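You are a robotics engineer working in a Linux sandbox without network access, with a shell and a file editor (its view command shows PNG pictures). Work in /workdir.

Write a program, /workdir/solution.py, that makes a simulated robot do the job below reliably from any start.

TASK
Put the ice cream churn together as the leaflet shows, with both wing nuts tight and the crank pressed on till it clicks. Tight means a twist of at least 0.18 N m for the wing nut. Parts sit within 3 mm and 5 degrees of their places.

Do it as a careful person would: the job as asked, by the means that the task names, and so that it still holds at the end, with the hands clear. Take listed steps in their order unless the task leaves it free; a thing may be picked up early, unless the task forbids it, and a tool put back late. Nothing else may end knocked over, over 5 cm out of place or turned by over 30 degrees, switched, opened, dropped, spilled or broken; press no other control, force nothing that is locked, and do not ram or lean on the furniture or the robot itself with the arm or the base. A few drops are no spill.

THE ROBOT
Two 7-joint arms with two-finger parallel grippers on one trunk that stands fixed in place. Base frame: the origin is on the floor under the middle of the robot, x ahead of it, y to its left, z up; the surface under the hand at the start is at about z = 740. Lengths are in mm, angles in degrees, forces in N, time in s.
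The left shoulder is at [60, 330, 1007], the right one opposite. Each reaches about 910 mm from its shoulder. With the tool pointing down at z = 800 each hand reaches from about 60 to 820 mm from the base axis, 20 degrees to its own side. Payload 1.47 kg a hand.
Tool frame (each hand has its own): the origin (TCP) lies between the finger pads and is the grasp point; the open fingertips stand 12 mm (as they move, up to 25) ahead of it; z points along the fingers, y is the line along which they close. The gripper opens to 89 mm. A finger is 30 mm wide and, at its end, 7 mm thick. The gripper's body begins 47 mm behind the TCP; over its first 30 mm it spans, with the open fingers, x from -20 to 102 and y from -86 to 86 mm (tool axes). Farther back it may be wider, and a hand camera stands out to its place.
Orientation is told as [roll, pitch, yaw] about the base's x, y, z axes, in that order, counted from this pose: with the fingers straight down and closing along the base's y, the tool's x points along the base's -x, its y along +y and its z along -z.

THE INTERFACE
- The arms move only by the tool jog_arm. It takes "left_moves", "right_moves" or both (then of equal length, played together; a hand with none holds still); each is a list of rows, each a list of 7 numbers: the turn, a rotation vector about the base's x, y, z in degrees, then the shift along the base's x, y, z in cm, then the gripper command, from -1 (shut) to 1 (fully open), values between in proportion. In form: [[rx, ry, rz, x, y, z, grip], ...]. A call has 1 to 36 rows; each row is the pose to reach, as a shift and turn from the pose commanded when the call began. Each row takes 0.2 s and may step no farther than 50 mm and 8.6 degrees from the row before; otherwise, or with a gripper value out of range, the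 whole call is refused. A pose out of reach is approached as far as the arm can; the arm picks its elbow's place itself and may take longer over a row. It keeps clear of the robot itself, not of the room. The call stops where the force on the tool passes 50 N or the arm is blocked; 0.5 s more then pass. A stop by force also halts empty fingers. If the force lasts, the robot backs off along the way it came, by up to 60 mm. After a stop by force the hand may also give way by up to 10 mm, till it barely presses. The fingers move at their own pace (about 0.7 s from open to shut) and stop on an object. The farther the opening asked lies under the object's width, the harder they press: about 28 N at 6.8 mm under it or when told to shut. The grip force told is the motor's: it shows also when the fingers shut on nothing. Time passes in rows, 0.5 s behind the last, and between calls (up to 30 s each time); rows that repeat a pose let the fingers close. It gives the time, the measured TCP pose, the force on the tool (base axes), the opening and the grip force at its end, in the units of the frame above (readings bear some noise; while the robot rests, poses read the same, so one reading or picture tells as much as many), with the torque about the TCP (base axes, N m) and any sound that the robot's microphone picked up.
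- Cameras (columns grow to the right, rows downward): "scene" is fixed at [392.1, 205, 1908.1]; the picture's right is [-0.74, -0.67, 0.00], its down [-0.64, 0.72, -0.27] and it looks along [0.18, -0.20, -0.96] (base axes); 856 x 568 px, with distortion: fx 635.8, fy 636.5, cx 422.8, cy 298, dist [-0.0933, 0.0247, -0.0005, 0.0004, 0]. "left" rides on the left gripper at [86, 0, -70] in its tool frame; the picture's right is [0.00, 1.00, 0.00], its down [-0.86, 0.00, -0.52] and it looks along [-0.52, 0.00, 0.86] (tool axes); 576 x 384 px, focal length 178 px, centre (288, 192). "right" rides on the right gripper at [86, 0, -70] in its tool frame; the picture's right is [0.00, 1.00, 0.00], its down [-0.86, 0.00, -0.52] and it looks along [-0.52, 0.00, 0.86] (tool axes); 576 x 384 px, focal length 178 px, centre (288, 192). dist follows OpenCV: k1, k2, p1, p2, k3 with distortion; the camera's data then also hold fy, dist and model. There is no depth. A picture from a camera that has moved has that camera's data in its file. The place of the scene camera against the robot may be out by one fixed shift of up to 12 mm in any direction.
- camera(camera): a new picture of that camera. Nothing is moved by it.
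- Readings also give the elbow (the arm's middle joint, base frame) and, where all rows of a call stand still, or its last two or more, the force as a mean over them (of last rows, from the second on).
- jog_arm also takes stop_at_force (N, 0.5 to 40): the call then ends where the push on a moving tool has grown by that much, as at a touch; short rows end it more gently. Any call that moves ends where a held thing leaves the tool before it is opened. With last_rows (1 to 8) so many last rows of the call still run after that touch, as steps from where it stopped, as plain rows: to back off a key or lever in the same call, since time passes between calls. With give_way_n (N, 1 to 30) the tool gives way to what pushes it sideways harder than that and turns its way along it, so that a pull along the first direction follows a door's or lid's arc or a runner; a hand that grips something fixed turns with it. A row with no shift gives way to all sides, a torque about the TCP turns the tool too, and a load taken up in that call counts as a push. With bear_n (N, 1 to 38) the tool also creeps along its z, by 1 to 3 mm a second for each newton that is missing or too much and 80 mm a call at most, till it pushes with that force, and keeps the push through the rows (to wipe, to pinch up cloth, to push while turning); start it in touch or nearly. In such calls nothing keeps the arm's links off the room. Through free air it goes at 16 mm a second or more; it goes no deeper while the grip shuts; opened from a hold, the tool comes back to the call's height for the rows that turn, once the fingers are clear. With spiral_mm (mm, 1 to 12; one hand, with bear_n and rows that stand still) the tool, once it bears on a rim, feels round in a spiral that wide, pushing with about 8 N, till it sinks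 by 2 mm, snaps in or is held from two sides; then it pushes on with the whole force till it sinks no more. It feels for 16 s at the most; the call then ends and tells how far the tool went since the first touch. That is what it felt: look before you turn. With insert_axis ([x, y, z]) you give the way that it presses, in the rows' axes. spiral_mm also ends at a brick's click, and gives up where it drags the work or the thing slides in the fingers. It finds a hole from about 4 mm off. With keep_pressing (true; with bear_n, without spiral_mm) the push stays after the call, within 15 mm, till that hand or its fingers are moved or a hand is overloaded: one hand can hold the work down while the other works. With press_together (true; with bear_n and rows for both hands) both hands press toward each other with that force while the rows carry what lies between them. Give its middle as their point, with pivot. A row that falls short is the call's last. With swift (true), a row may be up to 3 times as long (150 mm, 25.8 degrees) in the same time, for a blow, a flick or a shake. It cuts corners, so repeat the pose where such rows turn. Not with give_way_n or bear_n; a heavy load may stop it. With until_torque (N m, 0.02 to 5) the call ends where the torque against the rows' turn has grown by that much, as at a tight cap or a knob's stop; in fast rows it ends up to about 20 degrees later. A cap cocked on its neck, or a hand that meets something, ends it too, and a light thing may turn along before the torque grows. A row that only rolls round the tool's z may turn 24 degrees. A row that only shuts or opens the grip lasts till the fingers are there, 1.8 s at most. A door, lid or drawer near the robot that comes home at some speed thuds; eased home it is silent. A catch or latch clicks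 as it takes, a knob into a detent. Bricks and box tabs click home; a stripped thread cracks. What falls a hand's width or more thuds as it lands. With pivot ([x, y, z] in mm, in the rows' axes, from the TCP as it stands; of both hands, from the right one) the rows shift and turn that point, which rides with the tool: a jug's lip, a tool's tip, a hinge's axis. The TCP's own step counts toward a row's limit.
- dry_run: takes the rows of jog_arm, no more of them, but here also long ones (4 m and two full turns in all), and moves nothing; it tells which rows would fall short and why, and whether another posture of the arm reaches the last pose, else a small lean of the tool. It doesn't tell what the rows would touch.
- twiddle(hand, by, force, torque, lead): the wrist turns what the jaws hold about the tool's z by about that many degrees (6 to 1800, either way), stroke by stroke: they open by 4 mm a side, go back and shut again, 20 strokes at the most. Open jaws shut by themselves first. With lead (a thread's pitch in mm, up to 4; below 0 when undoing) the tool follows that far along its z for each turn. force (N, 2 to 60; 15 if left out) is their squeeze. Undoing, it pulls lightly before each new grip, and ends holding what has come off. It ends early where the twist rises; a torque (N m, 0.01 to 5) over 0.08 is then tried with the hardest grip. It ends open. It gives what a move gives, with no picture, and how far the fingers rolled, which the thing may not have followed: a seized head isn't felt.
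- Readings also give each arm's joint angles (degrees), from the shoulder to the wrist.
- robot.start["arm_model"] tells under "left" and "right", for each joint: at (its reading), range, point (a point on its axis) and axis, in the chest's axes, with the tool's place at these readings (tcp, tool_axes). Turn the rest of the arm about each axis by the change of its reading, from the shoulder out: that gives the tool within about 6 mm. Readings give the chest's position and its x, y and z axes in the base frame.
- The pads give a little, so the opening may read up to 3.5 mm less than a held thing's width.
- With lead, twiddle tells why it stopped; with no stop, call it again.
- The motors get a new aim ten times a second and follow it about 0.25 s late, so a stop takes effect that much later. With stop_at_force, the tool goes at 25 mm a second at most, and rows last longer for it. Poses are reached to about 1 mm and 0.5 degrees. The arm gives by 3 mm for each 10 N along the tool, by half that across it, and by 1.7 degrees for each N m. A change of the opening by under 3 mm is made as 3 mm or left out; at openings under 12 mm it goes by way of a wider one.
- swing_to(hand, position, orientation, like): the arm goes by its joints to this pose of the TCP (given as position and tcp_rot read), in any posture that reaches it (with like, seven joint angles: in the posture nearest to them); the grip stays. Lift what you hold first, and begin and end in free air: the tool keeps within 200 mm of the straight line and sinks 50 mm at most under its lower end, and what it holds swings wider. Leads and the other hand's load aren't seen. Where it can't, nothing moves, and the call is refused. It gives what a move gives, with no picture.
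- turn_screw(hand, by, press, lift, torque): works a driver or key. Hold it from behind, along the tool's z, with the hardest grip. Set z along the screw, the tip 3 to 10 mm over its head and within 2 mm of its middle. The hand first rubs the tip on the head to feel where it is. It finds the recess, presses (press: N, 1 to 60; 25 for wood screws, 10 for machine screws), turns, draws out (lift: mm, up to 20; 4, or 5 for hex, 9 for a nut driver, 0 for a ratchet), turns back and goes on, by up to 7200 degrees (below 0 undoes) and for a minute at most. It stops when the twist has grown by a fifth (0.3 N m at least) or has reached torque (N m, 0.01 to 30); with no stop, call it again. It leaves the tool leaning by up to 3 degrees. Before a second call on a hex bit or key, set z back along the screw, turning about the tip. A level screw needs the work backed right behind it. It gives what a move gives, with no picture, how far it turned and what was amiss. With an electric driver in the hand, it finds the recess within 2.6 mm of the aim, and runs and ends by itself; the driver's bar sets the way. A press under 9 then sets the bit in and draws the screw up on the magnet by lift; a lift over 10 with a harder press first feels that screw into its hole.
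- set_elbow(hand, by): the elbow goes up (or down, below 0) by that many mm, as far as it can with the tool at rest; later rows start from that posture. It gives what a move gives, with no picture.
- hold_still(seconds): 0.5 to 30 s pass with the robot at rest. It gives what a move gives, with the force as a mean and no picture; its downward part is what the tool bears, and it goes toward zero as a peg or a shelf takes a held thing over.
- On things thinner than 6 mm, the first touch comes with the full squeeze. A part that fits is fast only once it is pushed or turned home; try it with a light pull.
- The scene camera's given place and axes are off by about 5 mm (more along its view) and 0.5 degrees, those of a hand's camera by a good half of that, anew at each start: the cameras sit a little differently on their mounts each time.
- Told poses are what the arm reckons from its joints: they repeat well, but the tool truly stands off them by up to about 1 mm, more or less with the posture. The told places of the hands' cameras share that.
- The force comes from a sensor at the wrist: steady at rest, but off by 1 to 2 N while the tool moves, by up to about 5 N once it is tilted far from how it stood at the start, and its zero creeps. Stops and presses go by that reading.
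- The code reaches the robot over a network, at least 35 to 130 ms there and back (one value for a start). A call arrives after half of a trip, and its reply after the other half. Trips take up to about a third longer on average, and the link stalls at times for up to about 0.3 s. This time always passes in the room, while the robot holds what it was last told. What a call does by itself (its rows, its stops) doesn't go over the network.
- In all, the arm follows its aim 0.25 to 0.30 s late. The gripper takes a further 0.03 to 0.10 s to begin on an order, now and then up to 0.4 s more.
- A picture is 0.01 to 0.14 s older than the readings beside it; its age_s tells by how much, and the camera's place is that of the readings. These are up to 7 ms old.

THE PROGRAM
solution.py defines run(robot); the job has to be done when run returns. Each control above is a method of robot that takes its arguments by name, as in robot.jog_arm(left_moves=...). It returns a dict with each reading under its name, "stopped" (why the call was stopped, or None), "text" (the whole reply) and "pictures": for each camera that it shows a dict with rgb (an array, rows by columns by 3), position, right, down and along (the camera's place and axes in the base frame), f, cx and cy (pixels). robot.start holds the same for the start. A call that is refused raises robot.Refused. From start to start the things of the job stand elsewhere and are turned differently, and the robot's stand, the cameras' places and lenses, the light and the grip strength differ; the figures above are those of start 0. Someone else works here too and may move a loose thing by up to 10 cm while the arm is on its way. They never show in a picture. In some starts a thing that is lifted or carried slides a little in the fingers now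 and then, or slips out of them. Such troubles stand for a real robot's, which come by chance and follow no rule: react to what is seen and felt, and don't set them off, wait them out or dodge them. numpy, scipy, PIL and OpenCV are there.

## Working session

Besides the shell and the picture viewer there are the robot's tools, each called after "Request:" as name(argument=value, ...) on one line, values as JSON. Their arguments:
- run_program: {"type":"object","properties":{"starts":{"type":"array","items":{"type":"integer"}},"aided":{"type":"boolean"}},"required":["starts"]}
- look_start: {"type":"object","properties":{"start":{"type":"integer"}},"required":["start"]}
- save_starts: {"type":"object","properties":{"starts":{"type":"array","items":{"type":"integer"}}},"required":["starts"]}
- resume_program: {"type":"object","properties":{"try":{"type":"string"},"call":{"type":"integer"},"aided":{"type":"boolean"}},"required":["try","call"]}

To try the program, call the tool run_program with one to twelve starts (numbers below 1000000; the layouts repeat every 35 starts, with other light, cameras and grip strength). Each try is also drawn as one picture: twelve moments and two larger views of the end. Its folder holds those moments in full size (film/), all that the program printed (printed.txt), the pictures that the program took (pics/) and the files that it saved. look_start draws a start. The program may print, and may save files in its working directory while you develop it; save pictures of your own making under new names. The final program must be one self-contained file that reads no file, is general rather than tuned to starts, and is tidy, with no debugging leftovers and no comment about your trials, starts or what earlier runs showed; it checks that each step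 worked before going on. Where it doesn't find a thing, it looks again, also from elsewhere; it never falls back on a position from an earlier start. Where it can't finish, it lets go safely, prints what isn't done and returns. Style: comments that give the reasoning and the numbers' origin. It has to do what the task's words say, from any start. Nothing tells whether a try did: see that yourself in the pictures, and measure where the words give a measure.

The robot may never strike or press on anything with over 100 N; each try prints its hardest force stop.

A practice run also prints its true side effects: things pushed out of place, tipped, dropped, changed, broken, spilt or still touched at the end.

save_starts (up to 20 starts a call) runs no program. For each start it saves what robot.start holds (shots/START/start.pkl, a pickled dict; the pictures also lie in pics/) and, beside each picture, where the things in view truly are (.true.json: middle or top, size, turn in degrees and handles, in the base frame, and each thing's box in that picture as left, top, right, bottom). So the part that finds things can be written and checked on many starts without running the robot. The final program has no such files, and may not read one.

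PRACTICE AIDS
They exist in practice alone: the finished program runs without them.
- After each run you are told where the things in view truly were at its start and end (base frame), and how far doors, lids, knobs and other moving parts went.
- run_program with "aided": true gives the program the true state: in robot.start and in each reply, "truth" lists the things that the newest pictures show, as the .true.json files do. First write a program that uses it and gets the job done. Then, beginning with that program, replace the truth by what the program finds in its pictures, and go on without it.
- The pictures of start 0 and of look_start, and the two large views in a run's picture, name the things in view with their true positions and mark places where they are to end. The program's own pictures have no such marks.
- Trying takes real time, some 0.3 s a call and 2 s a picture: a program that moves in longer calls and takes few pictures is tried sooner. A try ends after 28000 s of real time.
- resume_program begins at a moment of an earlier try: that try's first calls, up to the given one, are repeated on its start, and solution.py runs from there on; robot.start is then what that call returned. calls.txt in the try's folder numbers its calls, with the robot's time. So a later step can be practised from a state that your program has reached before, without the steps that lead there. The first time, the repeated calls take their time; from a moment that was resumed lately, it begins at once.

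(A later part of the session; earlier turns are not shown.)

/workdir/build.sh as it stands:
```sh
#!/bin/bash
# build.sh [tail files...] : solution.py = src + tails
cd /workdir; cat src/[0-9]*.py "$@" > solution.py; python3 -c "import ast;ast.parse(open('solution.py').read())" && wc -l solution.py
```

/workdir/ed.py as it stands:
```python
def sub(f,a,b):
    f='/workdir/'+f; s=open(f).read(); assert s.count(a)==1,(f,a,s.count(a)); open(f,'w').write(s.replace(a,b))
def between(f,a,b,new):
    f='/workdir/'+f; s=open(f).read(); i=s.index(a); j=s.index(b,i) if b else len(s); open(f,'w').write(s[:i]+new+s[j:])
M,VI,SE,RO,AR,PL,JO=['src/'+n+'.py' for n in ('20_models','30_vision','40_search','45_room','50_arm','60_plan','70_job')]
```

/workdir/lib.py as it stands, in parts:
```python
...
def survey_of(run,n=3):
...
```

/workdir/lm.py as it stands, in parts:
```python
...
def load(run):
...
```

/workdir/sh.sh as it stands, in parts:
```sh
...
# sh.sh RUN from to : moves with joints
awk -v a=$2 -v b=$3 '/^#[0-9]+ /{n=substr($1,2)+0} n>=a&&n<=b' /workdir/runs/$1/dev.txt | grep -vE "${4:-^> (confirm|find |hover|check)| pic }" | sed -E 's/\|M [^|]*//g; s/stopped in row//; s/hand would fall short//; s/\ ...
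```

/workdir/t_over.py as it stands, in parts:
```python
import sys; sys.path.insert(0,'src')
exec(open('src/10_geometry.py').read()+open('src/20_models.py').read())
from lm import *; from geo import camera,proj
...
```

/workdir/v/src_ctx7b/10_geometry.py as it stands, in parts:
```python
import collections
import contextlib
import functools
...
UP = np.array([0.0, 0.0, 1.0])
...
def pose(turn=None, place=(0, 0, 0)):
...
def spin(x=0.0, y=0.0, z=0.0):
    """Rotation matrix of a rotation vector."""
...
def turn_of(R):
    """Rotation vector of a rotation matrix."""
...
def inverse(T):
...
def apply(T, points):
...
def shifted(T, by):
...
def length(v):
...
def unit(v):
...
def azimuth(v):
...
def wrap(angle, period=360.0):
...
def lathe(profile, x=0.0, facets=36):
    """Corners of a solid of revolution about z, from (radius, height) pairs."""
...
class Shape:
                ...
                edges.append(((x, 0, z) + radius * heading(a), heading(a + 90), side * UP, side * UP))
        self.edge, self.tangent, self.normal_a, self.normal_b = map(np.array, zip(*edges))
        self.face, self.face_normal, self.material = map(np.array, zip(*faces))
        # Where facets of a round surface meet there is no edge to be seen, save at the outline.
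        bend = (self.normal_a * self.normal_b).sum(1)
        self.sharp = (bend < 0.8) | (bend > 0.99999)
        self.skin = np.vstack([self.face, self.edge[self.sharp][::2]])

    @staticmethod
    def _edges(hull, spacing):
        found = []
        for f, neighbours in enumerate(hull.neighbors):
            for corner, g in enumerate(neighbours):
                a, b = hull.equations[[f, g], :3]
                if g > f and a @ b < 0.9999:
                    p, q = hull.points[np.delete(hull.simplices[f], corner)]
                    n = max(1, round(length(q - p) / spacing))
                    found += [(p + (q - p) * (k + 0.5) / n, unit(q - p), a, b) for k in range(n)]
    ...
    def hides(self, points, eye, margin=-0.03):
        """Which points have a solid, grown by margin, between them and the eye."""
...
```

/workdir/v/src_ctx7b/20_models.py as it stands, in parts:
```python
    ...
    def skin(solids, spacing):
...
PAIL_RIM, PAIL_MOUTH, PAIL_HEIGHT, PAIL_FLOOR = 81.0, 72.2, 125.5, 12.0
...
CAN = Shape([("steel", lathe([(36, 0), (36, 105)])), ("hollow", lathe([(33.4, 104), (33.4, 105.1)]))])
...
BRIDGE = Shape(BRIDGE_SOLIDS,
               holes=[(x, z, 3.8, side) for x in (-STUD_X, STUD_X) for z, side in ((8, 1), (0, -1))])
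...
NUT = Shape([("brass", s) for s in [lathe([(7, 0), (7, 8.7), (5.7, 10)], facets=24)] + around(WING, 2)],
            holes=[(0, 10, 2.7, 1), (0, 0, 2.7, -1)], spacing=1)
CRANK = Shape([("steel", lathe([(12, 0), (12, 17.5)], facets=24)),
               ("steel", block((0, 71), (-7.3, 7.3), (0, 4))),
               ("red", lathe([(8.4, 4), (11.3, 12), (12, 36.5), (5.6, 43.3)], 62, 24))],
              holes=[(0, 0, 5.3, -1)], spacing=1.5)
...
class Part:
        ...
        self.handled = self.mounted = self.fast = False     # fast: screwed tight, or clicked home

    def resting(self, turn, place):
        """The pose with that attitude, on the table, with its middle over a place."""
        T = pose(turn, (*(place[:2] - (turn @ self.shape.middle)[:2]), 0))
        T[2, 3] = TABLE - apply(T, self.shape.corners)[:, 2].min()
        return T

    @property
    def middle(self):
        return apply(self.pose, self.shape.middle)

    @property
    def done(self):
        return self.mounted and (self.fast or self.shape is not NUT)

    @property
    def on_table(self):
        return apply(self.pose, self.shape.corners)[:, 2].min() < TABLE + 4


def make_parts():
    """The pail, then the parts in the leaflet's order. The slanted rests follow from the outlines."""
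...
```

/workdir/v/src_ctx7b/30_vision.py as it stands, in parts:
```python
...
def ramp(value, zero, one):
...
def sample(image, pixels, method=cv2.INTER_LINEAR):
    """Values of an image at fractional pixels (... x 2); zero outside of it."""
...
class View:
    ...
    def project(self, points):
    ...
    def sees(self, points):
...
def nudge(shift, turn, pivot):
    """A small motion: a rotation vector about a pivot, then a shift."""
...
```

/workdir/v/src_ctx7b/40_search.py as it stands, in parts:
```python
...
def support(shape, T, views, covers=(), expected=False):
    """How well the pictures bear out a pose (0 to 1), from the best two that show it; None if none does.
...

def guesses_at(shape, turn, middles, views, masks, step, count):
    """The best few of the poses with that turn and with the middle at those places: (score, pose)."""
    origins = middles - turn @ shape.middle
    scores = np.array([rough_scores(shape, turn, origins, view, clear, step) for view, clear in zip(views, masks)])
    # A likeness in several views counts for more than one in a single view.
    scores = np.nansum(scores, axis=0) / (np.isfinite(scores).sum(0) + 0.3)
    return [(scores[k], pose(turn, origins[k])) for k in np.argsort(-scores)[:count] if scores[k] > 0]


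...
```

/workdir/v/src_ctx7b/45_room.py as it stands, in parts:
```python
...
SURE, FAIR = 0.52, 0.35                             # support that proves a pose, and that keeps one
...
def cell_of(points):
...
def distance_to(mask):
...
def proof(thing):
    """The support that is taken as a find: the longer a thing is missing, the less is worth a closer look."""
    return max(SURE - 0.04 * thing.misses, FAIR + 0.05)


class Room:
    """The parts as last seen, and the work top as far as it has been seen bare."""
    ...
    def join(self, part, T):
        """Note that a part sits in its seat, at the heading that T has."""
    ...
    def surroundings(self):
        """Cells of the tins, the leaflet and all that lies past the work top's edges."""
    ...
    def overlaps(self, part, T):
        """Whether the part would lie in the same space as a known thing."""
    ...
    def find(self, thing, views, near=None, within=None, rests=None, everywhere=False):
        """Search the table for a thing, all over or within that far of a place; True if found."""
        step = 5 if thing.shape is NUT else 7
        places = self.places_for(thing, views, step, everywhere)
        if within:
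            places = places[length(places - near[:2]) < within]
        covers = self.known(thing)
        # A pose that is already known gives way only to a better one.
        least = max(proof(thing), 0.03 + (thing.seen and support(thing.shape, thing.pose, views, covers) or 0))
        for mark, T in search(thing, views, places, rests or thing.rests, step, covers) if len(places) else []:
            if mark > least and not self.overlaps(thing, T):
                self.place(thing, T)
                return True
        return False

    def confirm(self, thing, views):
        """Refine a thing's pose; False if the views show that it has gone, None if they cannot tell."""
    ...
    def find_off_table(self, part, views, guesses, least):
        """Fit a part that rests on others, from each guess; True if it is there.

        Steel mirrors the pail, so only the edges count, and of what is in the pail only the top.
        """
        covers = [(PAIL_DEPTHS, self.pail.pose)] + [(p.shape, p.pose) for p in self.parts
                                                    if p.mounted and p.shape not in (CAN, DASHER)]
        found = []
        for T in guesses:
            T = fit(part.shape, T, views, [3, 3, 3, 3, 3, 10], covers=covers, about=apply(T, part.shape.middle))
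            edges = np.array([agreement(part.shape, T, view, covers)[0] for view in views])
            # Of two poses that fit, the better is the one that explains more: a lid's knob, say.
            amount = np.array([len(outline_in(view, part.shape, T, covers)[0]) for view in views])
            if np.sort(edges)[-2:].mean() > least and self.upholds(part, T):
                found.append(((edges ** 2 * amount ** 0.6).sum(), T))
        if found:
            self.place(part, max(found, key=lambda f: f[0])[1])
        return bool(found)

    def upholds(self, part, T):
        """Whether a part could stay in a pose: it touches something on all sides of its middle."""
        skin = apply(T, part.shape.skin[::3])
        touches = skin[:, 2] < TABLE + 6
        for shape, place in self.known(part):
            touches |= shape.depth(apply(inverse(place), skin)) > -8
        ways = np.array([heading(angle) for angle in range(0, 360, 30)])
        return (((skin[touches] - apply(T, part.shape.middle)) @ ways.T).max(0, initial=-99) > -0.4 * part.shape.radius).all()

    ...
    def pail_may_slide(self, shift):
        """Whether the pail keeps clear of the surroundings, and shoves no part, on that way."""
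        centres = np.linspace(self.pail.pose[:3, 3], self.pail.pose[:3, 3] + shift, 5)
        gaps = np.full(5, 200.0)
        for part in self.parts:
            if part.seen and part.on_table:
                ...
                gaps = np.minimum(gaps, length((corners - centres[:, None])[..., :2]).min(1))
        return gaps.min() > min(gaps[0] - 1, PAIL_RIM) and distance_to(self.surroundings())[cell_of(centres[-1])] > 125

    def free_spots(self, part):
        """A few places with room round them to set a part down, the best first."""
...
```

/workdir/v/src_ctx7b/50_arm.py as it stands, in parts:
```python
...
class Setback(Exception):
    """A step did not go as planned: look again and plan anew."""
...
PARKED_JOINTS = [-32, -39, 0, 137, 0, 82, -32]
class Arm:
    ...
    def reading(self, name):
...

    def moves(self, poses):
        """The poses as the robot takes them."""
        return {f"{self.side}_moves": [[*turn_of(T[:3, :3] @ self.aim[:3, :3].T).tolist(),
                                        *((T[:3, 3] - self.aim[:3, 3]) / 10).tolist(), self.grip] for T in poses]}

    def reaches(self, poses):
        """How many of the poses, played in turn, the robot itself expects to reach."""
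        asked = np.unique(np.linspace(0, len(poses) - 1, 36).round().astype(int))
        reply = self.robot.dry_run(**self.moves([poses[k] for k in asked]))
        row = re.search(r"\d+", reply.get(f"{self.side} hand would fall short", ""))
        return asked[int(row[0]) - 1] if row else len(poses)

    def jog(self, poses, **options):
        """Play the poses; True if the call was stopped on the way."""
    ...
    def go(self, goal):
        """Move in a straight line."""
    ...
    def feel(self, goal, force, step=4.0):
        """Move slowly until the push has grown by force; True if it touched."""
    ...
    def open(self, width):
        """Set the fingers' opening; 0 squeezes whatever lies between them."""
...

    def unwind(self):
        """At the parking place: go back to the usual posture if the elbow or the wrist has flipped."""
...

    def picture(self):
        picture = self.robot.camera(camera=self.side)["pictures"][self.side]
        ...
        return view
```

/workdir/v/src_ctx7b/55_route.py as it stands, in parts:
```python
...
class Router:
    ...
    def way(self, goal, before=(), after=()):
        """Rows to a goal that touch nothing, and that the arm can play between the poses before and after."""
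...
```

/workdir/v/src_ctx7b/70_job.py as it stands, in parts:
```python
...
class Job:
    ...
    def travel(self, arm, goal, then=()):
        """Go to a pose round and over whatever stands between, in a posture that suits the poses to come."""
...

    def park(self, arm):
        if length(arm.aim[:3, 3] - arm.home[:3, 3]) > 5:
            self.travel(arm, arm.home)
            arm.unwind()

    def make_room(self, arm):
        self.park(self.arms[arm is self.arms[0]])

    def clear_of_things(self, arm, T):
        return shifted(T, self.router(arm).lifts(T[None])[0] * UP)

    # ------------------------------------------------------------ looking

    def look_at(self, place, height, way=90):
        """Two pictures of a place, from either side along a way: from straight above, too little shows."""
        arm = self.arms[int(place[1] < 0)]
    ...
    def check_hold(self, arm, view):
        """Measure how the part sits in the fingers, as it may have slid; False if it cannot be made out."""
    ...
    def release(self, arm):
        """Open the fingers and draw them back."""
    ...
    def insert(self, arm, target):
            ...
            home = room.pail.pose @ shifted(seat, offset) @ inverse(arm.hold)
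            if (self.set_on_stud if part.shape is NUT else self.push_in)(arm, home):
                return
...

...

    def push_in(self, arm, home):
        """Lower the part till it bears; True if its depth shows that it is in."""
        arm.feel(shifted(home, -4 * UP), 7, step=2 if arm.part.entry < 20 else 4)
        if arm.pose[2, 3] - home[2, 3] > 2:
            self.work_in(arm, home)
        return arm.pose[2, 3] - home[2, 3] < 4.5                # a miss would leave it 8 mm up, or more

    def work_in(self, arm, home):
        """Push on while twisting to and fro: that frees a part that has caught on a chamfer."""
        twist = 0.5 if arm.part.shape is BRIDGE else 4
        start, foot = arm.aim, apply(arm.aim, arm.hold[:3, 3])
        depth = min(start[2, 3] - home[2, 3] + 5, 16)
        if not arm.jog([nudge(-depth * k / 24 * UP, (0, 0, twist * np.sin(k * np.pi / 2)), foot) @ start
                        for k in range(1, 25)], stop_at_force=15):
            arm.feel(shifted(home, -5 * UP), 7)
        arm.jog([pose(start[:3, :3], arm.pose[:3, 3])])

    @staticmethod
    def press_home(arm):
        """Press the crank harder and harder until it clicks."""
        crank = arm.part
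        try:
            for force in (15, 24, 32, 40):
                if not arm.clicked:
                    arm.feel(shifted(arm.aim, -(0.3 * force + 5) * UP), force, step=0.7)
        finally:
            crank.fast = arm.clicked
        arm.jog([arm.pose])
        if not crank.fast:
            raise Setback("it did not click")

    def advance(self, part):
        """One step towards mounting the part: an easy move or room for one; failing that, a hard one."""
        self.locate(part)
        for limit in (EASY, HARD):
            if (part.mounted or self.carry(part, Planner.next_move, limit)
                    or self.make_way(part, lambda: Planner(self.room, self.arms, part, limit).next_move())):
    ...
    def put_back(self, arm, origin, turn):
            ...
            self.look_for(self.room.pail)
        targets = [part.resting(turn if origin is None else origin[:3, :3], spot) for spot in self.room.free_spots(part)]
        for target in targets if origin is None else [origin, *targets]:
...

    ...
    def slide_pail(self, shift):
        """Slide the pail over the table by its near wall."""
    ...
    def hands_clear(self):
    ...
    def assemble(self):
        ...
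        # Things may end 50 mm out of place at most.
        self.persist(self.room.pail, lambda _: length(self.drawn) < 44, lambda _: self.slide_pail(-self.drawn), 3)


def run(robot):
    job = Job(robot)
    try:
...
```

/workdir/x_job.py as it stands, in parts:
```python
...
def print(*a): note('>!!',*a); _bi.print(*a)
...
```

```bash
cd /workdir && cat > /tmp/e1.py <<'EOF'
from ed import *
# 1. can end for end
sub(SE,'''def guesses_at(shape''','''def right_way_round(part, T, views, covers):
    """A pose of the part, with the can turned end for end if its ends call for that.

    The can's outline is the same either way. Its open end is nearly black, darker than the work
    top by 1.1 or more in the logarithm; its bottom is darker by 0.65 at most.
    """
    if part.shape is not CAN:
        return T
    votes = 0 if part.pose is None else 0.1 * T[:3, 2] @ part.pose[:3, 2]
    for view, (z, side) in itertools.product(views, ((105, 1), (0, -1))):
        points = apply(T, lathe([(8, z), (17, z), (26, z)], facets=12))
        facing = side * unit(view.eye - points[0]) @ T[:3, 2]
        shown = view.sees(points)
        for cover, place in covers:
            shown &= ~cover.hides(apply(inverse(place), points), apply(inverse(place), view.eye))
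        if facing > 0.15 and shown.mean() > 0.5:
            light = sample(view.colour - view.table_colour, view.project(points[shown]))[:, 0]
            votes += side * facing * (2 * ramp(np.percentile(light, 20), -0.6, -1.2) - 1)
    return T if votes >= 0 else T @ pose(spin(x=180), 105 * UP)


def guesses_at(shape''')
sub(RO,'''            if mark > least and not self.overlaps(thing, T):
                self.place(thing, T)''','''            if mark > least and not self.overlaps(thing, T):
                self.place(thing, right_way_round(thing, T, views, covers))''')
sub(RO,'''            return False
        self.place(thing, T)
        return True''','''            return False
        self.place(thing, right_way_round(thing, T, views, covers))
        return True''')
sub(RO,'''            self.place(part, max(found, key=lambda f: f[0])[1])''','''            self.place(part, right_way_round(part, max(found, key=lambda f: f[0])[1], views, covers))''')
sub(RO,'''    """The support that is taken as a find: the longer a thing is missing, the less is worth a closer look."""
    return max(SURE - 0.04 * thing.misses, FAIR + 0.05)''','''    """The support that is taken as a find: the longer a thing is missing, the less is worth a closer look.

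    A nut is so small that its inner edges blur, which costs it about a sixth of its support.
    """
    return max(SURE - 0.08 * (thing.shape is NUT) - 0.04 * thing.misses, FAIR + 0.05)''')
# 2. unwrapped rotation vectors
between(AR,'    def moves(self, poses):','    def reaches(','''    def moves(self, poses):
        """The poses as the robot takes them."""
        rows, turn = [], np.zeros(3)
        for T in poses:
            # Past half a turn, the rotation vector must grow on and not flip round.
            short = turn_of(T[:3, :3] @ self.aim[:3, :3].T)
            long = short - 360 * unit(short)
            turn = long if length(long - turn) < length(short - turn) else short
            rows.append([*turn.tolist(), *((T[:3, 3] - self.aim[:3, 3]) / 10).tolist(), self.grip])
        return {f"{self.side}_moves": rows}

''')
between(AR,'    def unwind(self):','    def picture(','''    @property
    def parked(self):
        return length(self.aim[:3, 3] - self.home[:3, 3]) < 5

    def unwind(self):
        """From high above all things: swing to the parking place and the usual posture, unless in it."""
        for _ in range(6):                                  # the robot does not always find a way at once
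            if not self.parked or np.abs(self.reading("joint angles") - PARKED_JOINTS).max() > 70:
                with contextlib.suppress(self.robot.Refused):
                    self.reply = self.robot.swing_to(hand=self.side, position=self.home[:3, 3].tolist(),
                                                     orientation=[0, 0, 180], like=PARKED_JOINTS)
                    self.aim, self.wound = self.pose, 0.0

''')
between(JO,'    def park(self, arm):','    def make_room(','''    def park(self, arm):
        if arm.parked:
            return
        try:
            self.travel(arm, arm.home)
        except Setback:
            if arm.part:
                raise
            # With a joint at its limit, all straight ways may fail. A swing may sink by 50 mm.
            arm.go(shifted(arm.aim, max(arm.home[2, 3] - arm.aim[2, 3], 0) * UP))
        arm.unwind()
        if not arm.parked:
            raise Setback("the arm cannot get back")

''')
sub(JO,'''                if length(arm.aim[:3, 3] - arm.home[:3, 3]) > 5:
                    self.release(arm)''','''                if not arm.parked:
                    self.release(arm)''')
# 3. the crank
sub(JO,'''            if (self.set_on_stud if part.shape is NUT else self.push_in)(arm, home):''','''            if {NUT: self.set_on_stud, CRANK: self.set_on_shaft}.get(part.shape, self.push_in)(arm, home):''')
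between(JO,'    def push_in(self, arm, home):','    @staticmethod\n    def press_home','''    def push_in(self, arm, home):
        """Lower the part till it bears; True if its depth shows that it is in."""
        arm.feel(shifted(home, -4 * UP), 7, step=2 if arm.part.entry < 20 else 4)
        if arm.pose[2, 3] - home[2, 3] > 2:
            self.work_in(arm, shifted(home, -5 * UP))
        return arm.pose[2, 3] - home[2, 3] < 4.5                # a miss would leave it 8 mm up, or more

    def set_on_shaft(self, arm, home):
        """Lower the crank to just short of its catch, and set its heading there; True if it is on."""
        short = shifted(home, 4 * UP)
        aimed = azimuth((home @ arm.hold)[:3, 0])
        if arm.feel(short, 7, step=2) and arm.pose[2, 3] - short[2, 3] > 2.5:
            self.work_in(arm, short)
        if arm.pose[2, 3] - short[2, 3] > 2.5:
            return False
        # Its round hub turns easily in the fingers, and after the click its heading is fixed.
        for _ in range(3):
            self.check_hold(arm, arm.picture())
            off = wrap(aimed - azimuth(arm.part.pose[:3, 0]))
            if abs(off) < 1.2:
                break
            arm.go(nudge(0, off * UP, arm.part.pose[:3, 3]) @ arm.aim)
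        return True

    @staticmethod
    def work_in(arm, goal):
        """Push on while twisting to and fro: that frees a part that has caught on a chamfer."""
        twist = 0.5 if arm.part.shape is BRIDGE else 4
        start, foot = arm.aim, apply(arm.aim, arm.hold[:3, 3])
        depth = min(start[2, 3] - goal[2, 3], 16)
        if not arm.jog([nudge(-depth * k / 24 * UP, (0, 0, twist * np.sin(k * np.pi / 2)), foot) @ start
                        for k in range(1, 25)], stop_at_force=15):
            arm.feel(goal, 7)
        arm.jog([pose(start[:3, :3], arm.pose[:3, 3])])

''')
EOF
PYTHONPATH=. python3 /tmp/e1.py; for r in 026_start63 028_start77 028_start70 028_start81; do echo == $r; tac runs/$r/dev.txt | grep -m14 -E "^#[0-9]+ [0-9]+ |check_hold|misfit" | tac | sed -E 's/\|M [^|]*//g; s/\|J [^|]*//' | cut -c1-190 | head -11; done
```

```text
== 026_start63
#774 1493 l 11 {'stop_at_force': 12}|p 602.2 51.8 936.2|a -43.8 5.3 0.0|F -3.3 0.5 -1.0|o 23.4| stopped in row 4 (left hand): FORCE;  
#775 1494 l 1 |p 603.4 52.0 936.3|a -43.8 5.3 0.0|F -0.1 -0.3 -0.8|o 41.6|  
#776 1496 l 3 |p 601.7 53.1 981.3|a -43.9 5.3 0.0|F 0.0 -0.2 -0.7|o 41.6|  
#777 1497 l 1 |p 601.7 53.2 981.3|a -43.8 5.3 0.0|F -0.1 -0.2 -0.7|o 59.5|  
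#778 1498 l 3 |p 600.4 54.2 1026.1|a -43.9 5.3 0.0|F 0.0 -0.1 -0.6|o 59.5|  
#780 1502 l 16 |p 300.3 480.3 1049.9|a 0.0 0.1 0.1|F -0.3 -0.4 -0.7|o 59.5|  
#782 1506 l 15 |p 586.1 127.0 1000.7|a -29.1 20.2 0.0|F -0.1 -0.2 -0.7|o 59.5|  
#785 1508 l 6 |p 508.3 -12.5 1000.1|a -29.1 20.2 0.0|F 0.0 -0.3 -0.6|o 59.5|  
#788 1514 l 5 |p 617.3 19.5 1000.5|a -29.1 20.2 0.0|F -0.3 -0.1 -1.0|o 59.5|  
#791 1516 l 6 |p 477.4 97.5 1000.3|a -29.1 20.3 0.0|F 0.0 -0.4 -0.9|o 59.5|  
> misfit crank 1.48 local (0.3 1.7 -0.7) yaw5 lean7.4 err -3.3 -1.7 -0.5 t0 y-75 
== 028_start77
#750 1297 r 2 |p 614.3 -100.4 953.3|a 34.6 0.1 -0.1|F 0.1 0.4 0.6|o 23.6|  
#751 1300 r 11 {'stop_at_force': 7}|p 614.7 -99.8 939.0|a 34.6 0.1 -0.1|F 0.0 0.1 1.9|o 23.6| stopped in row 11 (right hand): FORCE;  
#752 1306 r 24 {'stop_at_force': 15}|p 615.3 -99.2 938.5|a 34.4 0.1 -0.5|F -1.0 -0.3 11.4|o 22.8|  
#753 1306 r 1 {'stop_at_force': 7}|p 615.3 -99.2 938.5|a 34.6 0.1 -0.5|F -0.8 -0.1 11.2|o 22.8|  
#754 1307 r 1 |p 614.8 -99.2 938.8|a 34.5 -0.2 -0.4|F -0.1 0.0 2.0|o 23.6|  
#755 1310 r 14 {'stop_at_force': 15}|p 615.3 -98.9 938.3|a 34.5 -0.0 -0.7|F -2.8 -2.2 14.2|o 23.6|  
#756 1315 r 18 {'stop_at_force': 24}|p 615.2 -99.5 936.9|a 34.3 0.2 -1.0|F -12.4 -6.7 31.3|o 23.6|  {'heard': 'snap'}
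#757 1316 r 1 |p 615.1 -99.3 936.9|a 34.3 -0.0 -1.2|F 1.1 0.2 2.0|o 23.6|  
#758 1316 r 1 |p 614.2 -99.8 936.5|a 34.3 -0.0 -1.2|F 0.1 0.4 1.1|o 41.2|  
#759 1318 r 3 |p 614.2 -99.1 982.1|a 34.3 -0.0 -1.2|F 0.0 0.2 1.1|o 41.2|  
> misfit crank 1.65 local (1.6 -2.3 -3.0) yaw8 lean1.5 err -2.4 -1.9 -2.4 t0 y-82 
== 028_start70
> check_hold crank pinch moved -0.1 0.1 0.3 turn -0.1 -0.0 0.0 agree 0.71 err -1.0 -1.6 -1.3 t0 y-89 
#672 1194 l 2 |p 648.6 0.2 959.6|a 1.2 10.4 -0.3|F -0.1 0.8 -1.0|o 24.0|  
#673 1195 l 2 |p 648.8 0.2 954.5|a 1.2 10.4 -0.3|F 0.0 0.7 -1.0|o 24.0|  
#674 1198 l 11 {'stop_at_force': 7}|p 648.8 -0.4 937.8|a 1.2 10.6 -0.2|F -1.3 0.9 3.6|o 24.0|  
#675 1201 l 14 {'stop_at_force': 15}|p 648.7 -0.4 937.5|a 1.2 11.1 -0.6|F -5.9 3.2 14.0|o 24.0|  
#676 1205 l 18 {'stop_at_force': 24}|p 648.4 -0.4 936.3|a 1.2 11.5 -1.0|F -12.5 7.3 27.3|o 24.0|  {'heard': 'snap'}
#677 1206 l 1 |p 648.4 -0.3 936.2|a 1.1 11.5 -1.1|F -1.7 1.6 5.1|o 24.0|  
#678 1208 l 1 |p 648.3 -0.3 936.0|a 1.1 11.4 -1.1|F 0.0 0.6 -0.6|o 42.0|  
#679 1209 l 3 |p 643.3 0.4 976.8|a 1.1 11.4 -1.1|F 0.1 0.5 -0.6|o 42.0|  
#680 1210 l 2 |p 644.6 0.1 980.8|a 1.6 11.2 -0.6|F -0.1 0.6 -0.6|o 42.0|  
> misfit crank 0.92 local (0.7 -0.8 -2.7) yaw1 lean0.5 err -1.6 -1.3 -2.3 t0 y-89 
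== 028_start81
> check_hold crank pinch moved 0.3 0.0 -0.1 turn 0.3 2.9 -0.2 agree 0.75 err -1.0 -1.3 -1.0 t1 y-89 
#441 829 l 2 |p 601.3 -98.1 960.3|a 4.4 7.9 0.2|F 0.1 0.3 0.0|o 24.0|  
#442 830 l 2 |p 600.7 -98.3 956.2|a 4.3 8.0 0.2|F 0.0 0.2 0.2|o 24.0|  
#443 833 l 11 {'stop_at_force': 7}|p 601.1 -98.7 939.1|a 4.4 8.2 -0.1|F -0.7 -1.5 5.5|o 24.0|  
#444 836 l 14 {'stop_at_force': 15}|p 601.5 -99.2 938.9|a 4.4 8.5 -0.3|F -5.7 2.7 17.2|o 24.0|  
#445 841 l 18 {'stop_at_force': 24}|p 601.1 -99.4 937.5|a 4.4 8.7 -0.8|F -11.2 7.2 29.0|o 24.0|  {'heard': 'snap'}
#446 842 l 1 |p 601.1 -99.3 937.5|a 4.4 8.6 -0.8|F -1.0 -0.5 6.1|o 24.0|  
#447 843 l 1 |p 601.1 -99.2 937.3|a 4.4 8.5 -0.8|F 0.1 -0.1 0.5|o 42.0|  
#448 844 l 3 |p 598.0 -98.7 978.6|a 4.3 8.6 -0.4|F 0.2 0.0 0.4|o 42.0|  
#449 845 l 2 |p 597.2 -99.7 982.0|a 4.4 8.5 -0.9|F -0.1 0.1 0.5|o 42.0|  
> misfit crank 0.85 local (1.2 -0.7 -1.7) yaw-0 lean1.7 err -0.6 -1.8 -1.0 t0 y-89 
```

```bash
cd /workdir && cat > /tmp/e2.py <<'EOF'
from ed import *
between(JO,'def run(robot):',None,'''    def faults(self):
        """What is not as it should be."""
        crank = self.room.parts[-1]
        faults = [f"the {part.name} is not {'tight' if part.mounted else 'on'}"
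                  for part in self.room.parts if not part.done]
        if crank.done and abs(azimuth(crank.seat[:3, 0])) > 5:
            faults.append("the crank does not point as in the leaflet")
        if length(self.drawn) > 50:
            faults.append("the pail is not back in its place")
        return faults


def run(robot):
    job = Job(robot)
    try:
        job.assemble()
    finally:
        job.hands_clear()
    print("Not done: " + "; ".join(job.faults()) if job.faults() else "The churn is put together.")
''')
sub(JO,'''self.slide_pail(-self.drawn), 3)


    def faults''','''self.slide_pail(-self.drawn), 3)

    def faults''')
EOF
PYTHONPATH=. python3 /tmp/e2.py; cat > t24.py <<'EOF'
from lib import *
import pickle
R=pickle.load(open('v/can.pkl','rb'))
for run in ('028_start74','026_start68','028_start68','028_start70'):
    L,V,T=survey_of(run); out=[]
    for n,(P,v) in enumerate(zip(L,V)):
        c=[t for t in P['truth'] or [] if t['name']=='cream can']
        if not c or n>48: continue
        t=c[0]; cen=np.array(t['centre'])
        if cen[2]>812 or not(t['tilt']<5 or t['tilt']>175): continue
        can=make_parts()[1]; Rm=spin(x=180*(t['tilt']>90)); Tt=pose(Rm,cen-Rm@CAN.middle); F=Tt@pose(spin(x=180),105*UP)
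        can.pose=F
        a=right_way_round(can,Tt,[v],[]); b=right_way_round(can,F,[v],[])
        out.append(f"{n}{'v' if t['tilt']>90 else '^'}{'ok' if a[2,2]*Tt[2,2]>0 and b[2,2]*Tt[2,2]>0 else 'prior'}")
    print(run,*out)
EOF
OMP_NUM_THREADS=1 timeout 300 python3 t24.py; ./build.sh; awk 'length>112{print FILENAME": "FNR": "length}' src/*.py
```

```text
028_start74 0^prior 1^ok 2^ok 3^prior 4^ok 5^ok 6^ok 7^ok 8^ok 23^ok
026_start68 0^prior 1^ok 2^ok 3^prior 4^ok 5^ok 6^ok 7^ok 8^ok 9^ok 10^ok 11^ok 12^ok 13^ok 19vok 20vok 21vok 22vok 23vok 24vok 25vok 42vok 43vprior 44vprior 45vprior 46vprior 47vok 48vok
028_start68 0^prior 1^ok 2^ok 3^prior 4^ok 5^ok 6^ok 7^ok 8^ok 11^ok 12^prior 13^prior 14^prior 15^ok 16^ok 17^prior 18^ok 19^prior 20^prior 21^prior 22^prior 23^prior 24^ok 25^prior 26^ok 27^ok 28^ok 29^ok 30^ok 31^prior 32^prior 33^prior 34^prior 35^prior 36^prior 37^prior 38^prior 39^ok 40^ok 41^prior 42^prior 43^prior 44^prior 45^ok 46^ok 47^ok 48^ok
028_start70 0^prior 1^ok 2^ok 3^prior 4^prior 5^prior 6^ok 7^ok 8^ok 9^ok 10^ok 11^ok 12^ok 13^ok 16^ok 17^prior 18^ok 19^prior 20^ok 21^ok 22^ok 23^prior 24^prior 25^prior 26^ok 27^ok 28^prior 29^prior 30^prior 31^prior 32^ok 33^ok 34^prior 35^prior 36^ok 37^prior 38^prior 39^prior 40^prior 41^ok 42^prior 43^prior 44^ok 45^prior 46^ok 47^ok 48^prior
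2088 solution.py
src/20_models.py: 164: 115
src/30_vision.py: 103: 113
src/40_search.py: 88: 114
src/40_search.py: 133: 115
src/40_search.py: 161: 118
src/40_search.py: 181: 115
src/45_room.py: 197: 126
src/45_room.py: 217: 113
src/45_room.py: 228: 119
src/55_route.py: 42: 114
src/60_plan.py: 53: 119
src/60_plan.py: 104: 115
src/60_plan.py: 119: 115
src/60_plan.py: 175: 114
src/60_plan.py: 195: 116
src/70_job.py: 175: 113
src/70_job.py: 230: 114
src/70_job.py: 233: 115
src/70_job.py: 239: 118
src/70_job.py: 414: 121
src/70_job.py: 456: 114
src/70_job.py: 547: 114
src/70_job.py: 559: 114
```

```bash
cd /workdir && cat > /tmp/e3.py <<'EOF'
from ed import *
sub('src/10_geometry.py','import collections\n','''"""Put the ice cream churn together: can, dasher, lid, gear bridge, two wing nuts, and crank.

The hands' cameras survey the work top, and models of the parts are fitted to the edges in their
pictures. Each part is then picked, stood up by tilting the hand (set down and taken anew where one
move cannot do that), lined up with its seat by sight, and lowered by feel. Every step is checked by
grip, force, sound or a picture; after a setback the part is looked for again and the step planned anew.
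"""
import collections
''')
sub(RO,'''        return (((skin[touches] - apply(T, part.shape.middle)) @ ways.T).max(0, initial=-99) > -0.4 * part.shape.radius).all()''',
'''        reach = ((skin[touches] - apply(T, part.shape.middle)) @ ways.T).max(0, initial=-np.inf)
        return reach.min() > -0.4 * part.shape.radius''')
sub(RO,'''        return gaps.min() > min(gaps[0] - 1, PAIL_RIM) and distance_to(self.surroundings())[cell_of(centres[-1])] > 125''',
'''        return (gaps.min() > min(gaps[0] - 1, PAIL_RIM)
                and distance_to(self.surroundings())[cell_of(centres[-1])] > 125)       # its brackets reach 112''')
sub(JO,'''        targets = [part.resting(turn if origin is None else origin[:3, :3], spot) for spot in self.room.free_spots(part)]''',
'''        turn = turn if origin is None else origin[:3, :3]
        targets = [part.resting(turn, spot) for spot in self.room.free_spots(part)]''')
EOF
PYTHONPATH=. python3 /tmp/e3.py; ./build.sh devtail.py x_job.py; cp -r src v/src_ctx8a
```

```text
2178 solution.py
```

Request:
run_program(starts=[106,111,117,118,119,120,121,124,125,129,131,132], aided=true)

```text
start 106: the program ran to its end; ended at 1041 s after 586 calls; force stops 0; side effects: none; picture: runs/029_start106/film.png
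truly, at the start (base frame, mm): cream can middle [736.0, 109.0, 792.0], turned 33.0 degrees; dasher middle [505.0, 118.0, 809.0], turned 49.0 degrees; can lid middle [482.0, -165.0, 752.0], turned 3.0 degrees; gear bridge middle [692.0, -387.0, 761.0], turned -90.0 degrees; wing nut middle [461.0, -1.0, 747.0], turned -6.0 degrees; wing nut middle [612.0, -428.0, 747.0], turned -23.0 degrees; crank middle [592.0, -262.0, 752.0], turned -18.0 degrees; ice cream pail middle [655.0, -100.0, 816.0], turned -90.0 degrees
truly, at the end (base frame, mm): cream can middle [642.0, -71.0, 804.0], turned -16.0 degrees; can lid middle [643.0, -72.0, 861.0], turned 23.0 degrees; gear bridge middle [642.0, -71.0, 898.0], turned -93.0 degrees; wing nut middle [646.0, 27.0, 896.0], turned 25.0 degrees; wing nut middle [637.0, -167.0, 896.0], turned 100.0 degrees; crank middle [642.0, -102.0, 929.0], turned -90.0 degrees
can: it has been moved
right wing nut: there is no free way
right wing nut: it slipped out of the fingers
right wing nut: it slipped out of the fingers
The churn is put together.

start 111: the program ran to its end; ended at 1408 s after 854 calls; force stops 0; side effects: none; picture: runs/029_start111/film.png
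truly, at the start (base frame, mm): cream can middle [590.0, 273.0, 792.0], turned -12.0 degrees; dasher middle [666.0, 421.0, 809.0], turned 15.0 degrees; can lid middle [354.0, 297.0, 752.0], turned 178.0 degrees; gear bridge middle [522.0, -246.0, 761.0], turned 57.0 degrees; wing nut middle [749.0, -111.0, 747.0], turned 10.0 degrees; wing nut middle [395.0, 29.0, 747.0], turned 147.0 degrees; crank middle [752.0, -195.0, 752.0], turned 128.0 degrees; ice cream pail middle [605.0, 100.0, 816.0], turned -90.0 degrees; toffee tin middle [665.0, -460.0, 790.0], turned -118.0 degrees
truly, at the end (base frame, mm): cream can middle [641.0, 96.0, 804.0], turned -27.0 degrees; can lid middle [641.0, 96.0, 861.0], turned 138.0 degrees; gear bridge middle [640.0, 96.0, 898.0], turned 88.0 degrees; wing nut middle [636.0, 0.0, 896.0], turned -93.0 degrees; wing nut middle [644.0, 194.0, 896.0], turned 70.0 degrees; crank middle [640.0, 65.0, 929.0], turned -91.0 degrees; toffee tin middle [665.0, -460.0, 790.0], turned -118.0 degrees
lid: it has been moved
right wing nut: it slipped out of the fingers
right wing nut: the fingers did not close on it
right wing nut: it has been moved
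right wing nut: it has been moved
crank: it slipped out of the fingers
The churn is put together.

start 117: the program ran to its end; ended at 1007 s after 525 calls; force stops 0; side effects: none; picture: runs/029_start117/film.png
truly, at the start (base frame, mm): cream can middle [750.0, 197.0, 792.0], turned -100.0 degrees; dasher middle [594.0, 419.0, 809.0], turned 156.0 degrees; can lid middle [593.0, 189.0, 752.0], turned 72.0 degrees; gear bridge middle [778.0, -304.0, 761.0], turned -3.0 degrees; wing nut middle [499.0, 23.0, 747.0], turned -85.0 degrees; wing nut middle [573.0, -93.0, 747.0], turned -166.0 degrees; crank middle [547.0, -222.0, 752.0], turned -141.0 degrees; ice cream pail middle [705.0, 0.0, 816.0], turned -90.0 degrees
truly, at the end (base frame, mm): cream can middle [706.0, -1.0, 804.0], turned -158.0 degrees; can lid middle [707.0, -1.0, 861.0], turned 64.0 degrees; gear bridge middle [707.0, -2.0, 898.0], turned 90.0 degrees; wing nut middle [706.0, 95.0, 896.0], turned 32.0 degrees; wing nut middle [706.0, -99.0, 896.0], turned 86.0 degrees; crank middle [707.0, -33.0, 929.0], turned -90.0 degrees
left wing nut: there is no free way
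The churn is put together.

start 118: the program ran to its end; ended at 912 s after 515 calls; force stops 0; side effects: none; picture: runs/029_start118/film.png
truly, at the start (base frame, mm): cream can middle [727.0, 194.0, 792.0], turned 52.0 degrees; dasher middle [723.0, 346.0, 809.0], turned 113.0 degrees; can lid middle [442.0, 190.0, 752.0], turned -130.0 degrees; gear bridge middle [463.0, -206.0, 761.0], turned 116.0 degrees; wing nut middle [479.0, 48.0, 747.0], turned 108.0 degrees; wing nut middle [785.0, -158.0, 747.0], turned 49.0 degrees; crank middle [641.0, -372.0, 752.0], turned 90.0 degrees; ice cream pail middle [655.0, 0.0, 816.0], turned -90.0 degrees
truly, at the end (base frame, mm): cream can middle [657.0, -2.0, 804.0], turned 2.0 degrees; can lid middle [656.0, -2.0, 861.0], turned -119.0 degrees; gear bridge middle [657.0, -1.0, 898.0], turned 94.0 degrees; wing nut middle [651.0, 95.0, 896.0], turned 62.0 degrees; wing nut middle [663.0, -98.0, 896.0], turned 124.0 degrees; crank middle [659.0, -32.0, 929.0], turned -85.0 degrees
right wing nut: it slipped out of the fingers
right wing nut: it slipped out of the fingers
The churn is put together.

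start 119: the program ran to its end; ended at 859 s after 446 calls; force stops 0; side effects: none; picture: runs/029_start119/film.png
truly, at the start (base frame, mm): cream can middle [677.0, 237.0, 792.0], turned 93.0 degrees; dasher middle [547.0, 302.0, 809.0], turned -26.0 degrees; can lid middle [445.0, -27.0, 752.0], turned -70.0 degrees; gear bridge middle [741.0, -232.0, 761.0], turned -86.0 degrees; wing nut middle [561.0, -306.0, 747.0], turned 89.0 degrees; wing nut middle [494.0, -125.0, 747.0], turned 137.0 degrees; crank middle [607.0, -221.0, 752.0], turned 137.0 degrees; ice cream pail middle [605.0, 50.0, 816.0], turned -90.0 degrees
truly, at the end (base frame, mm): cream can middle [607.0, 51.0, 804.0], turned 57.0 degrees; can lid middle [606.0, 51.0, 861.0], turned -78.0 degrees; gear bridge middle [607.0, 52.0, 898.0], turned -90.0 degrees; wing nut middle [606.0, -46.0, 896.0], turned 76.0 degrees; wing nut middle [607.0, 148.0, 896.0], turned 84.0 degrees; crank middle [608.0, 21.0, 929.0], turned -90.0 degrees; toffee tin middle [665.0, -510.0, 790.0], turned -118.0 degrees
The churn is put together.

start 120: the program ran to its end; ended at 1035 s after 565 calls; force stops 0; side effects: none; picture: runs/029_start120/film.png
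truly, at the start (base frame, mm): cream can middle [679.0, 406.0, 792.0], turned 171.0 degrees; dasher middle [624.0, 314.0, 809.0], turned -10.0 degrees; can lid middle [567.0, -167.0, 752.0], turned 125.0 degrees; gear bridge middle [733.0, -207.0, 761.0], turned 99.0 degrees; wing nut middle [530.0, 21.0, 747.0], turned 100.0 degrees; wing nut middle [538.0, -348.0, 747.0], turned -54.0 degrees; crank middle [792.0, 74.0, 752.0], turned 83.0 degrees
truly, at the end (base frame, mm): cream can middle [659.0, 35.0, 804.0], turned 130.0 degrees; dasher middle [422.0, -119.0, 764.0], turned 1.0 degrees; can lid middle [567.0, -167.0, 752.0], turned 125.0 degrees; gear bridge middle [733.0, -207.0, 761.0], turned 99.0 degrees; wing nut middle [530.0, 21.0, 747.0], turned 100.0 degrees; wing nut middle [538.0, -348.0, 747.0], turned -54.0 degrees; crank middle [792.0, 74.0, 752.0], turned 83.0 degrees
dasher: it does not go in
dasher: the fingers did not close on it
dasher: the fingers did not close on it
dasher: the fingers did not close on it
dasher: the fingers did not close on it
dasher: the fingers did not close on it
dasher: the fingers did not close on it
dasher: the fingers did not close on it
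dasher: the fingers did not close on it
dasher: the fingers did not close on it
dasher: the fingers did not close on it
dasher: the fingers did not close on it
dasher: the fingers did not close on it
dasher: the fingers did not close on it
dasher: the fingers did not close on it
dasher: the fingers did not close on it
dasher: the fingers did not close on it
dasher: the fingers did not close on it
dasher: the fingers did not close on it
Not done: the dasher is not on; the lid is not on; the bridge is not on; the right wing nut is not on; the left wing nut is not on; the crank is not on

start 121: the program ran to its end; ended at 839 s after 457 calls; force stops 0; side effects: none; picture: runs/029_start121/film.png
truly, at the start (base frame, mm): cream can middle [456.0, 164.0, 792.0], turned 50.0 degrees; dasher middle [796.0, 250.0, 809.0], turned -81.0 degrees; can lid middle [481.0, 36.0, 752.0], turned 57.0 degrees; gear bridge middle [777.0, -188.0, 761.0], turned -86.0 degrees; wing nut middle [529.0, -83.0, 747.0], turned 0.0 degrees; wing nut middle [619.0, -105.0, 747.0], turned 82.0 degrees; crank middle [563.0, -215.0, 752.0], turned -178.0 degrees; ice cream pail middle [655.0, 100.0, 816.0], turned -90.0 degrees
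truly, at the end (base frame, mm): cream can middle [655.0, 99.0, 804.0], turned 53.0 degrees; can lid middle [656.0, 99.0, 861.0], turned 65.0 degrees; gear bridge middle [656.0, 99.0, 898.0], turned -91.0 degrees; wing nut middle [657.0, 196.0, 896.0], turned 43.0 degrees; wing nut middle [654.0, 2.0, 896.0], turned 101.0 degrees; crank middle [654.0, 68.0, 929.0], turned -93.0 degrees
bridge: it slipped out of the fingers
The churn is put together.

start 124: the program ran to its end; ended at 1046 s after 590 calls; force stops 0; side effects: none; picture: runs/029_start124/film.png
truly, at the start (base frame, mm): cream can middle [629.0, 301.0, 792.0], turned 26.0 degrees; dasher middle [500.0, -11.0, 809.0], turned -73.0 degrees; can lid middle [573.0, 168.0, 752.0], turned -168.0 degrees; gear bridge middle [702.0, -347.0, 761.0], turned -87.0 degrees; wing nut middle [500.0, -424.0, 747.0], turned -96.0 degrees; wing nut middle [447.0, -153.0, 747.0], turned 78.0 degrees; crank middle [597.0, -247.0, 752.0], turned -115.0 degrees; ice cream pail middle [655.0, -50.0, 816.0], turned -90.0 degrees
truly, at the end (base frame, mm): cream can middle [654.0, -49.0, 804.0], turned -14.0 degrees; can lid middle [655.0, -49.0, 861.0], turned 179.0 degrees; gear bridge middle [655.0, -50.0, 898.0], turned -92.0 degrees; wing nut middle [651.0, -146.0, 896.0], turned -2.0 degrees; wing nut middle [658.0, 48.0, 896.0], turned 52.0 degrees; crank middle [654.0, -81.0, 929.0], turned -91.0 degrees
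dasher: it slipped out of the fingers
left wing nut: it slipped out of the fingers
left wing nut: it slipped out of the fingers
left wing nut: it slipped out of the fingers
crank: it slipped out of the fingers
The churn is put together.

start 125: the program ran to its end; ended at 1116 s after 658 calls; force stops 1, the hardest at 52 N; side effects: none; picture: runs/029_start125/film.png
truly, at the start (base frame, mm): cream can middle [460.0, 62.0, 792.0], turned 126.0 degrees; dasher middle [749.0, 253.0, 809.0], turned 17.0 degrees; can lid middle [606.0, 423.0, 752.0], turned 86.0 degrees; gear bridge middle [741.0, -220.0, 761.0], turned -84.0 degrees; wing nut middle [567.0, -163.0, 747.0], turned 13.0 degrees; wing nut middle [433.0, -76.0, 747.0], turned -123.0 degrees; crank middle [781.0, 12.0, 752.0], turned 79.0 degrees; ice cream pail middle [655.0, 50.0, 816.0], turned -90.0 degrees
truly, at the end (base frame, mm): cream can middle [621.0, 50.0, 804.0], turned 117.0 degrees; can lid middle [622.0, 50.0, 861.0], turned 43.0 degrees; gear bridge middle [621.0, 50.0, 898.0], turned -91.0 degrees; wing nut middle [619.0, -47.0, 896.0], turned 47.0 degrees; wing nut middle [622.0, 147.0, 896.0], turned 27.0 degrees; crank middle [621.0, 19.0, 929.0], turned -90.0 degrees
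lid: it has been moved
right wing nut: there is no free way
right wing nut: it slipped out of the fingers
crank: there is no free way
crank: it slipped out of the fingers
The churn is put together.

start 129: the program ran to its end; ended at 1007 s after 564 calls; force stops 0; side effects: none; picture: runs/029_start129/film.png
truly, at the start (base frame, mm): cream can middle [629.0, 270.0, 792.0], turned 14.0 degrees; dasher middle [492.0, 409.0, 809.0], turned -35.0 degrees; can lid middle [446.0, 267.0, 752.0], turned -103.0 degrees; gear bridge middle [710.0, -225.0, 761.0], turned 117.0 degrees; wing nut middle [460.0, -15.0, 747.0], turned -34.0 degrees; wing nut middle [734.0, -19.0, 747.0], turned -154.0 degrees; crank middle [525.0, -206.0, 752.0], turned -25.0 degrees; ice cream pail middle [605.0, 50.0, 816.0], turned -90.0 degrees
truly, at the end (base frame, mm): cream can middle [570.0, 51.0, 804.0], turned -7.0 degrees; can lid middle [570.0, 52.0, 861.0], turned -129.0 degrees; gear bridge middle [569.0, 51.0, 898.0], turned 90.0 degrees; wing nut middle [569.0, 148.0, 896.0], turned 88.0 degrees; wing nut middle [569.0, -46.0, 896.0], turned 60.0 degrees; crank middle [570.0, 20.0, 929.0], turned -89.0 degrees; toffee tin middle [665.0, -510.0, 790.0], turned -118.0 degrees
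bridge: it has been moved
left wing nut: the arm fell short
The churn is put together.

start 131: the program ran to its end; ended at 960 s after 515 calls; force stops 0; side effects: none; picture: runs/029_start131/film.png
truly, at the start (base frame, mm): cream can middle [682.0, 217.0, 792.0], turned 168.0 degrees; dasher middle [487.0, 82.0, 809.0], turned 8.0 degrees; can lid middle [548.0, 231.0, 752.0], turned -144.0 degrees; gear bridge middle [759.0, -309.0, 761.0], turned -108.0 degrees; wing nut middle [579.0, -235.0, 747.0], turned 11.0 degrees; wing nut middle [397.0, -197.0, 747.0], turned 128.0 degrees; crank middle [433.0, -60.0, 752.0], turned -48.0 degrees; ice cream pail middle [655.0, 0.0, 816.0], turned -90.0 degrees
truly, at the end (base frame, mm): cream can middle [657.0, -4.0, 804.0], turned 132.0 degrees; can lid middle [657.0, -4.0, 861.0], turned 170.0 degrees; gear bridge middle [657.0, -4.0, 898.0], turned -88.0 degrees; wing nut middle [661.0, -101.0, 896.0], turned 90.0 degrees; wing nut middle [653.0, 93.0, 896.0], turned 71.0 degrees; crank middle [657.0, -35.0, 929.0], turned -90.0 degrees
bridge: it has been moved
The churn is put together.

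start 132: the program ran to its end; ended at 1564 s after 925 calls; force stops 1, the hardest at 50 N; side effects: none; picture: runs/029_start132/film.png
truly, at the start (base frame, mm): cream can middle [575.0, 233.0, 792.0], turned -75.0 degrees; dasher middle [510.0, 347.0, 809.0], turned -130.0 degrees; can lid middle [436.0, -8.0, 752.0], turned 132.0 degrees; gear bridge middle [593.0, -312.0, 761.0], turned 165.0 degrees; wing nut middle [635.0, -223.0, 747.0], turned -34.0 degrees; wing nut middle [804.0, -225.0, 747.0], turned -66.0 degrees; crank middle [679.0, -142.0, 752.0], turned 167.0 degrees; ice cream pail middle [655.0, 50.0, 816.0], turned -90.0 degrees
truly, at the end (base frame, mm): cream can middle [651.0, 39.0, 804.0], turned -104.0 degrees; can lid middle [650.0, 38.0, 861.0], turned 141.0 degrees; gear bridge middle [650.0, 38.0, 898.0], turned 86.0 degrees; wing nut middle [656.0, 136.0, 896.0], turned 12.0 degrees; wing nut middle [643.0, -58.0, 896.0], turned 36.0 degrees; crank middle [647.0, 7.0, 929.0], turned -94.0 degrees
bridge: it slipped out of the fingers
right wing nut: it does not go in
right wing nut: it slipped out of the fingers
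left wing nut: it slipped out of the fingers
left wing nut: the fingers did not close on it
crank: it slipped out of the fingers
The churn is put together.
```

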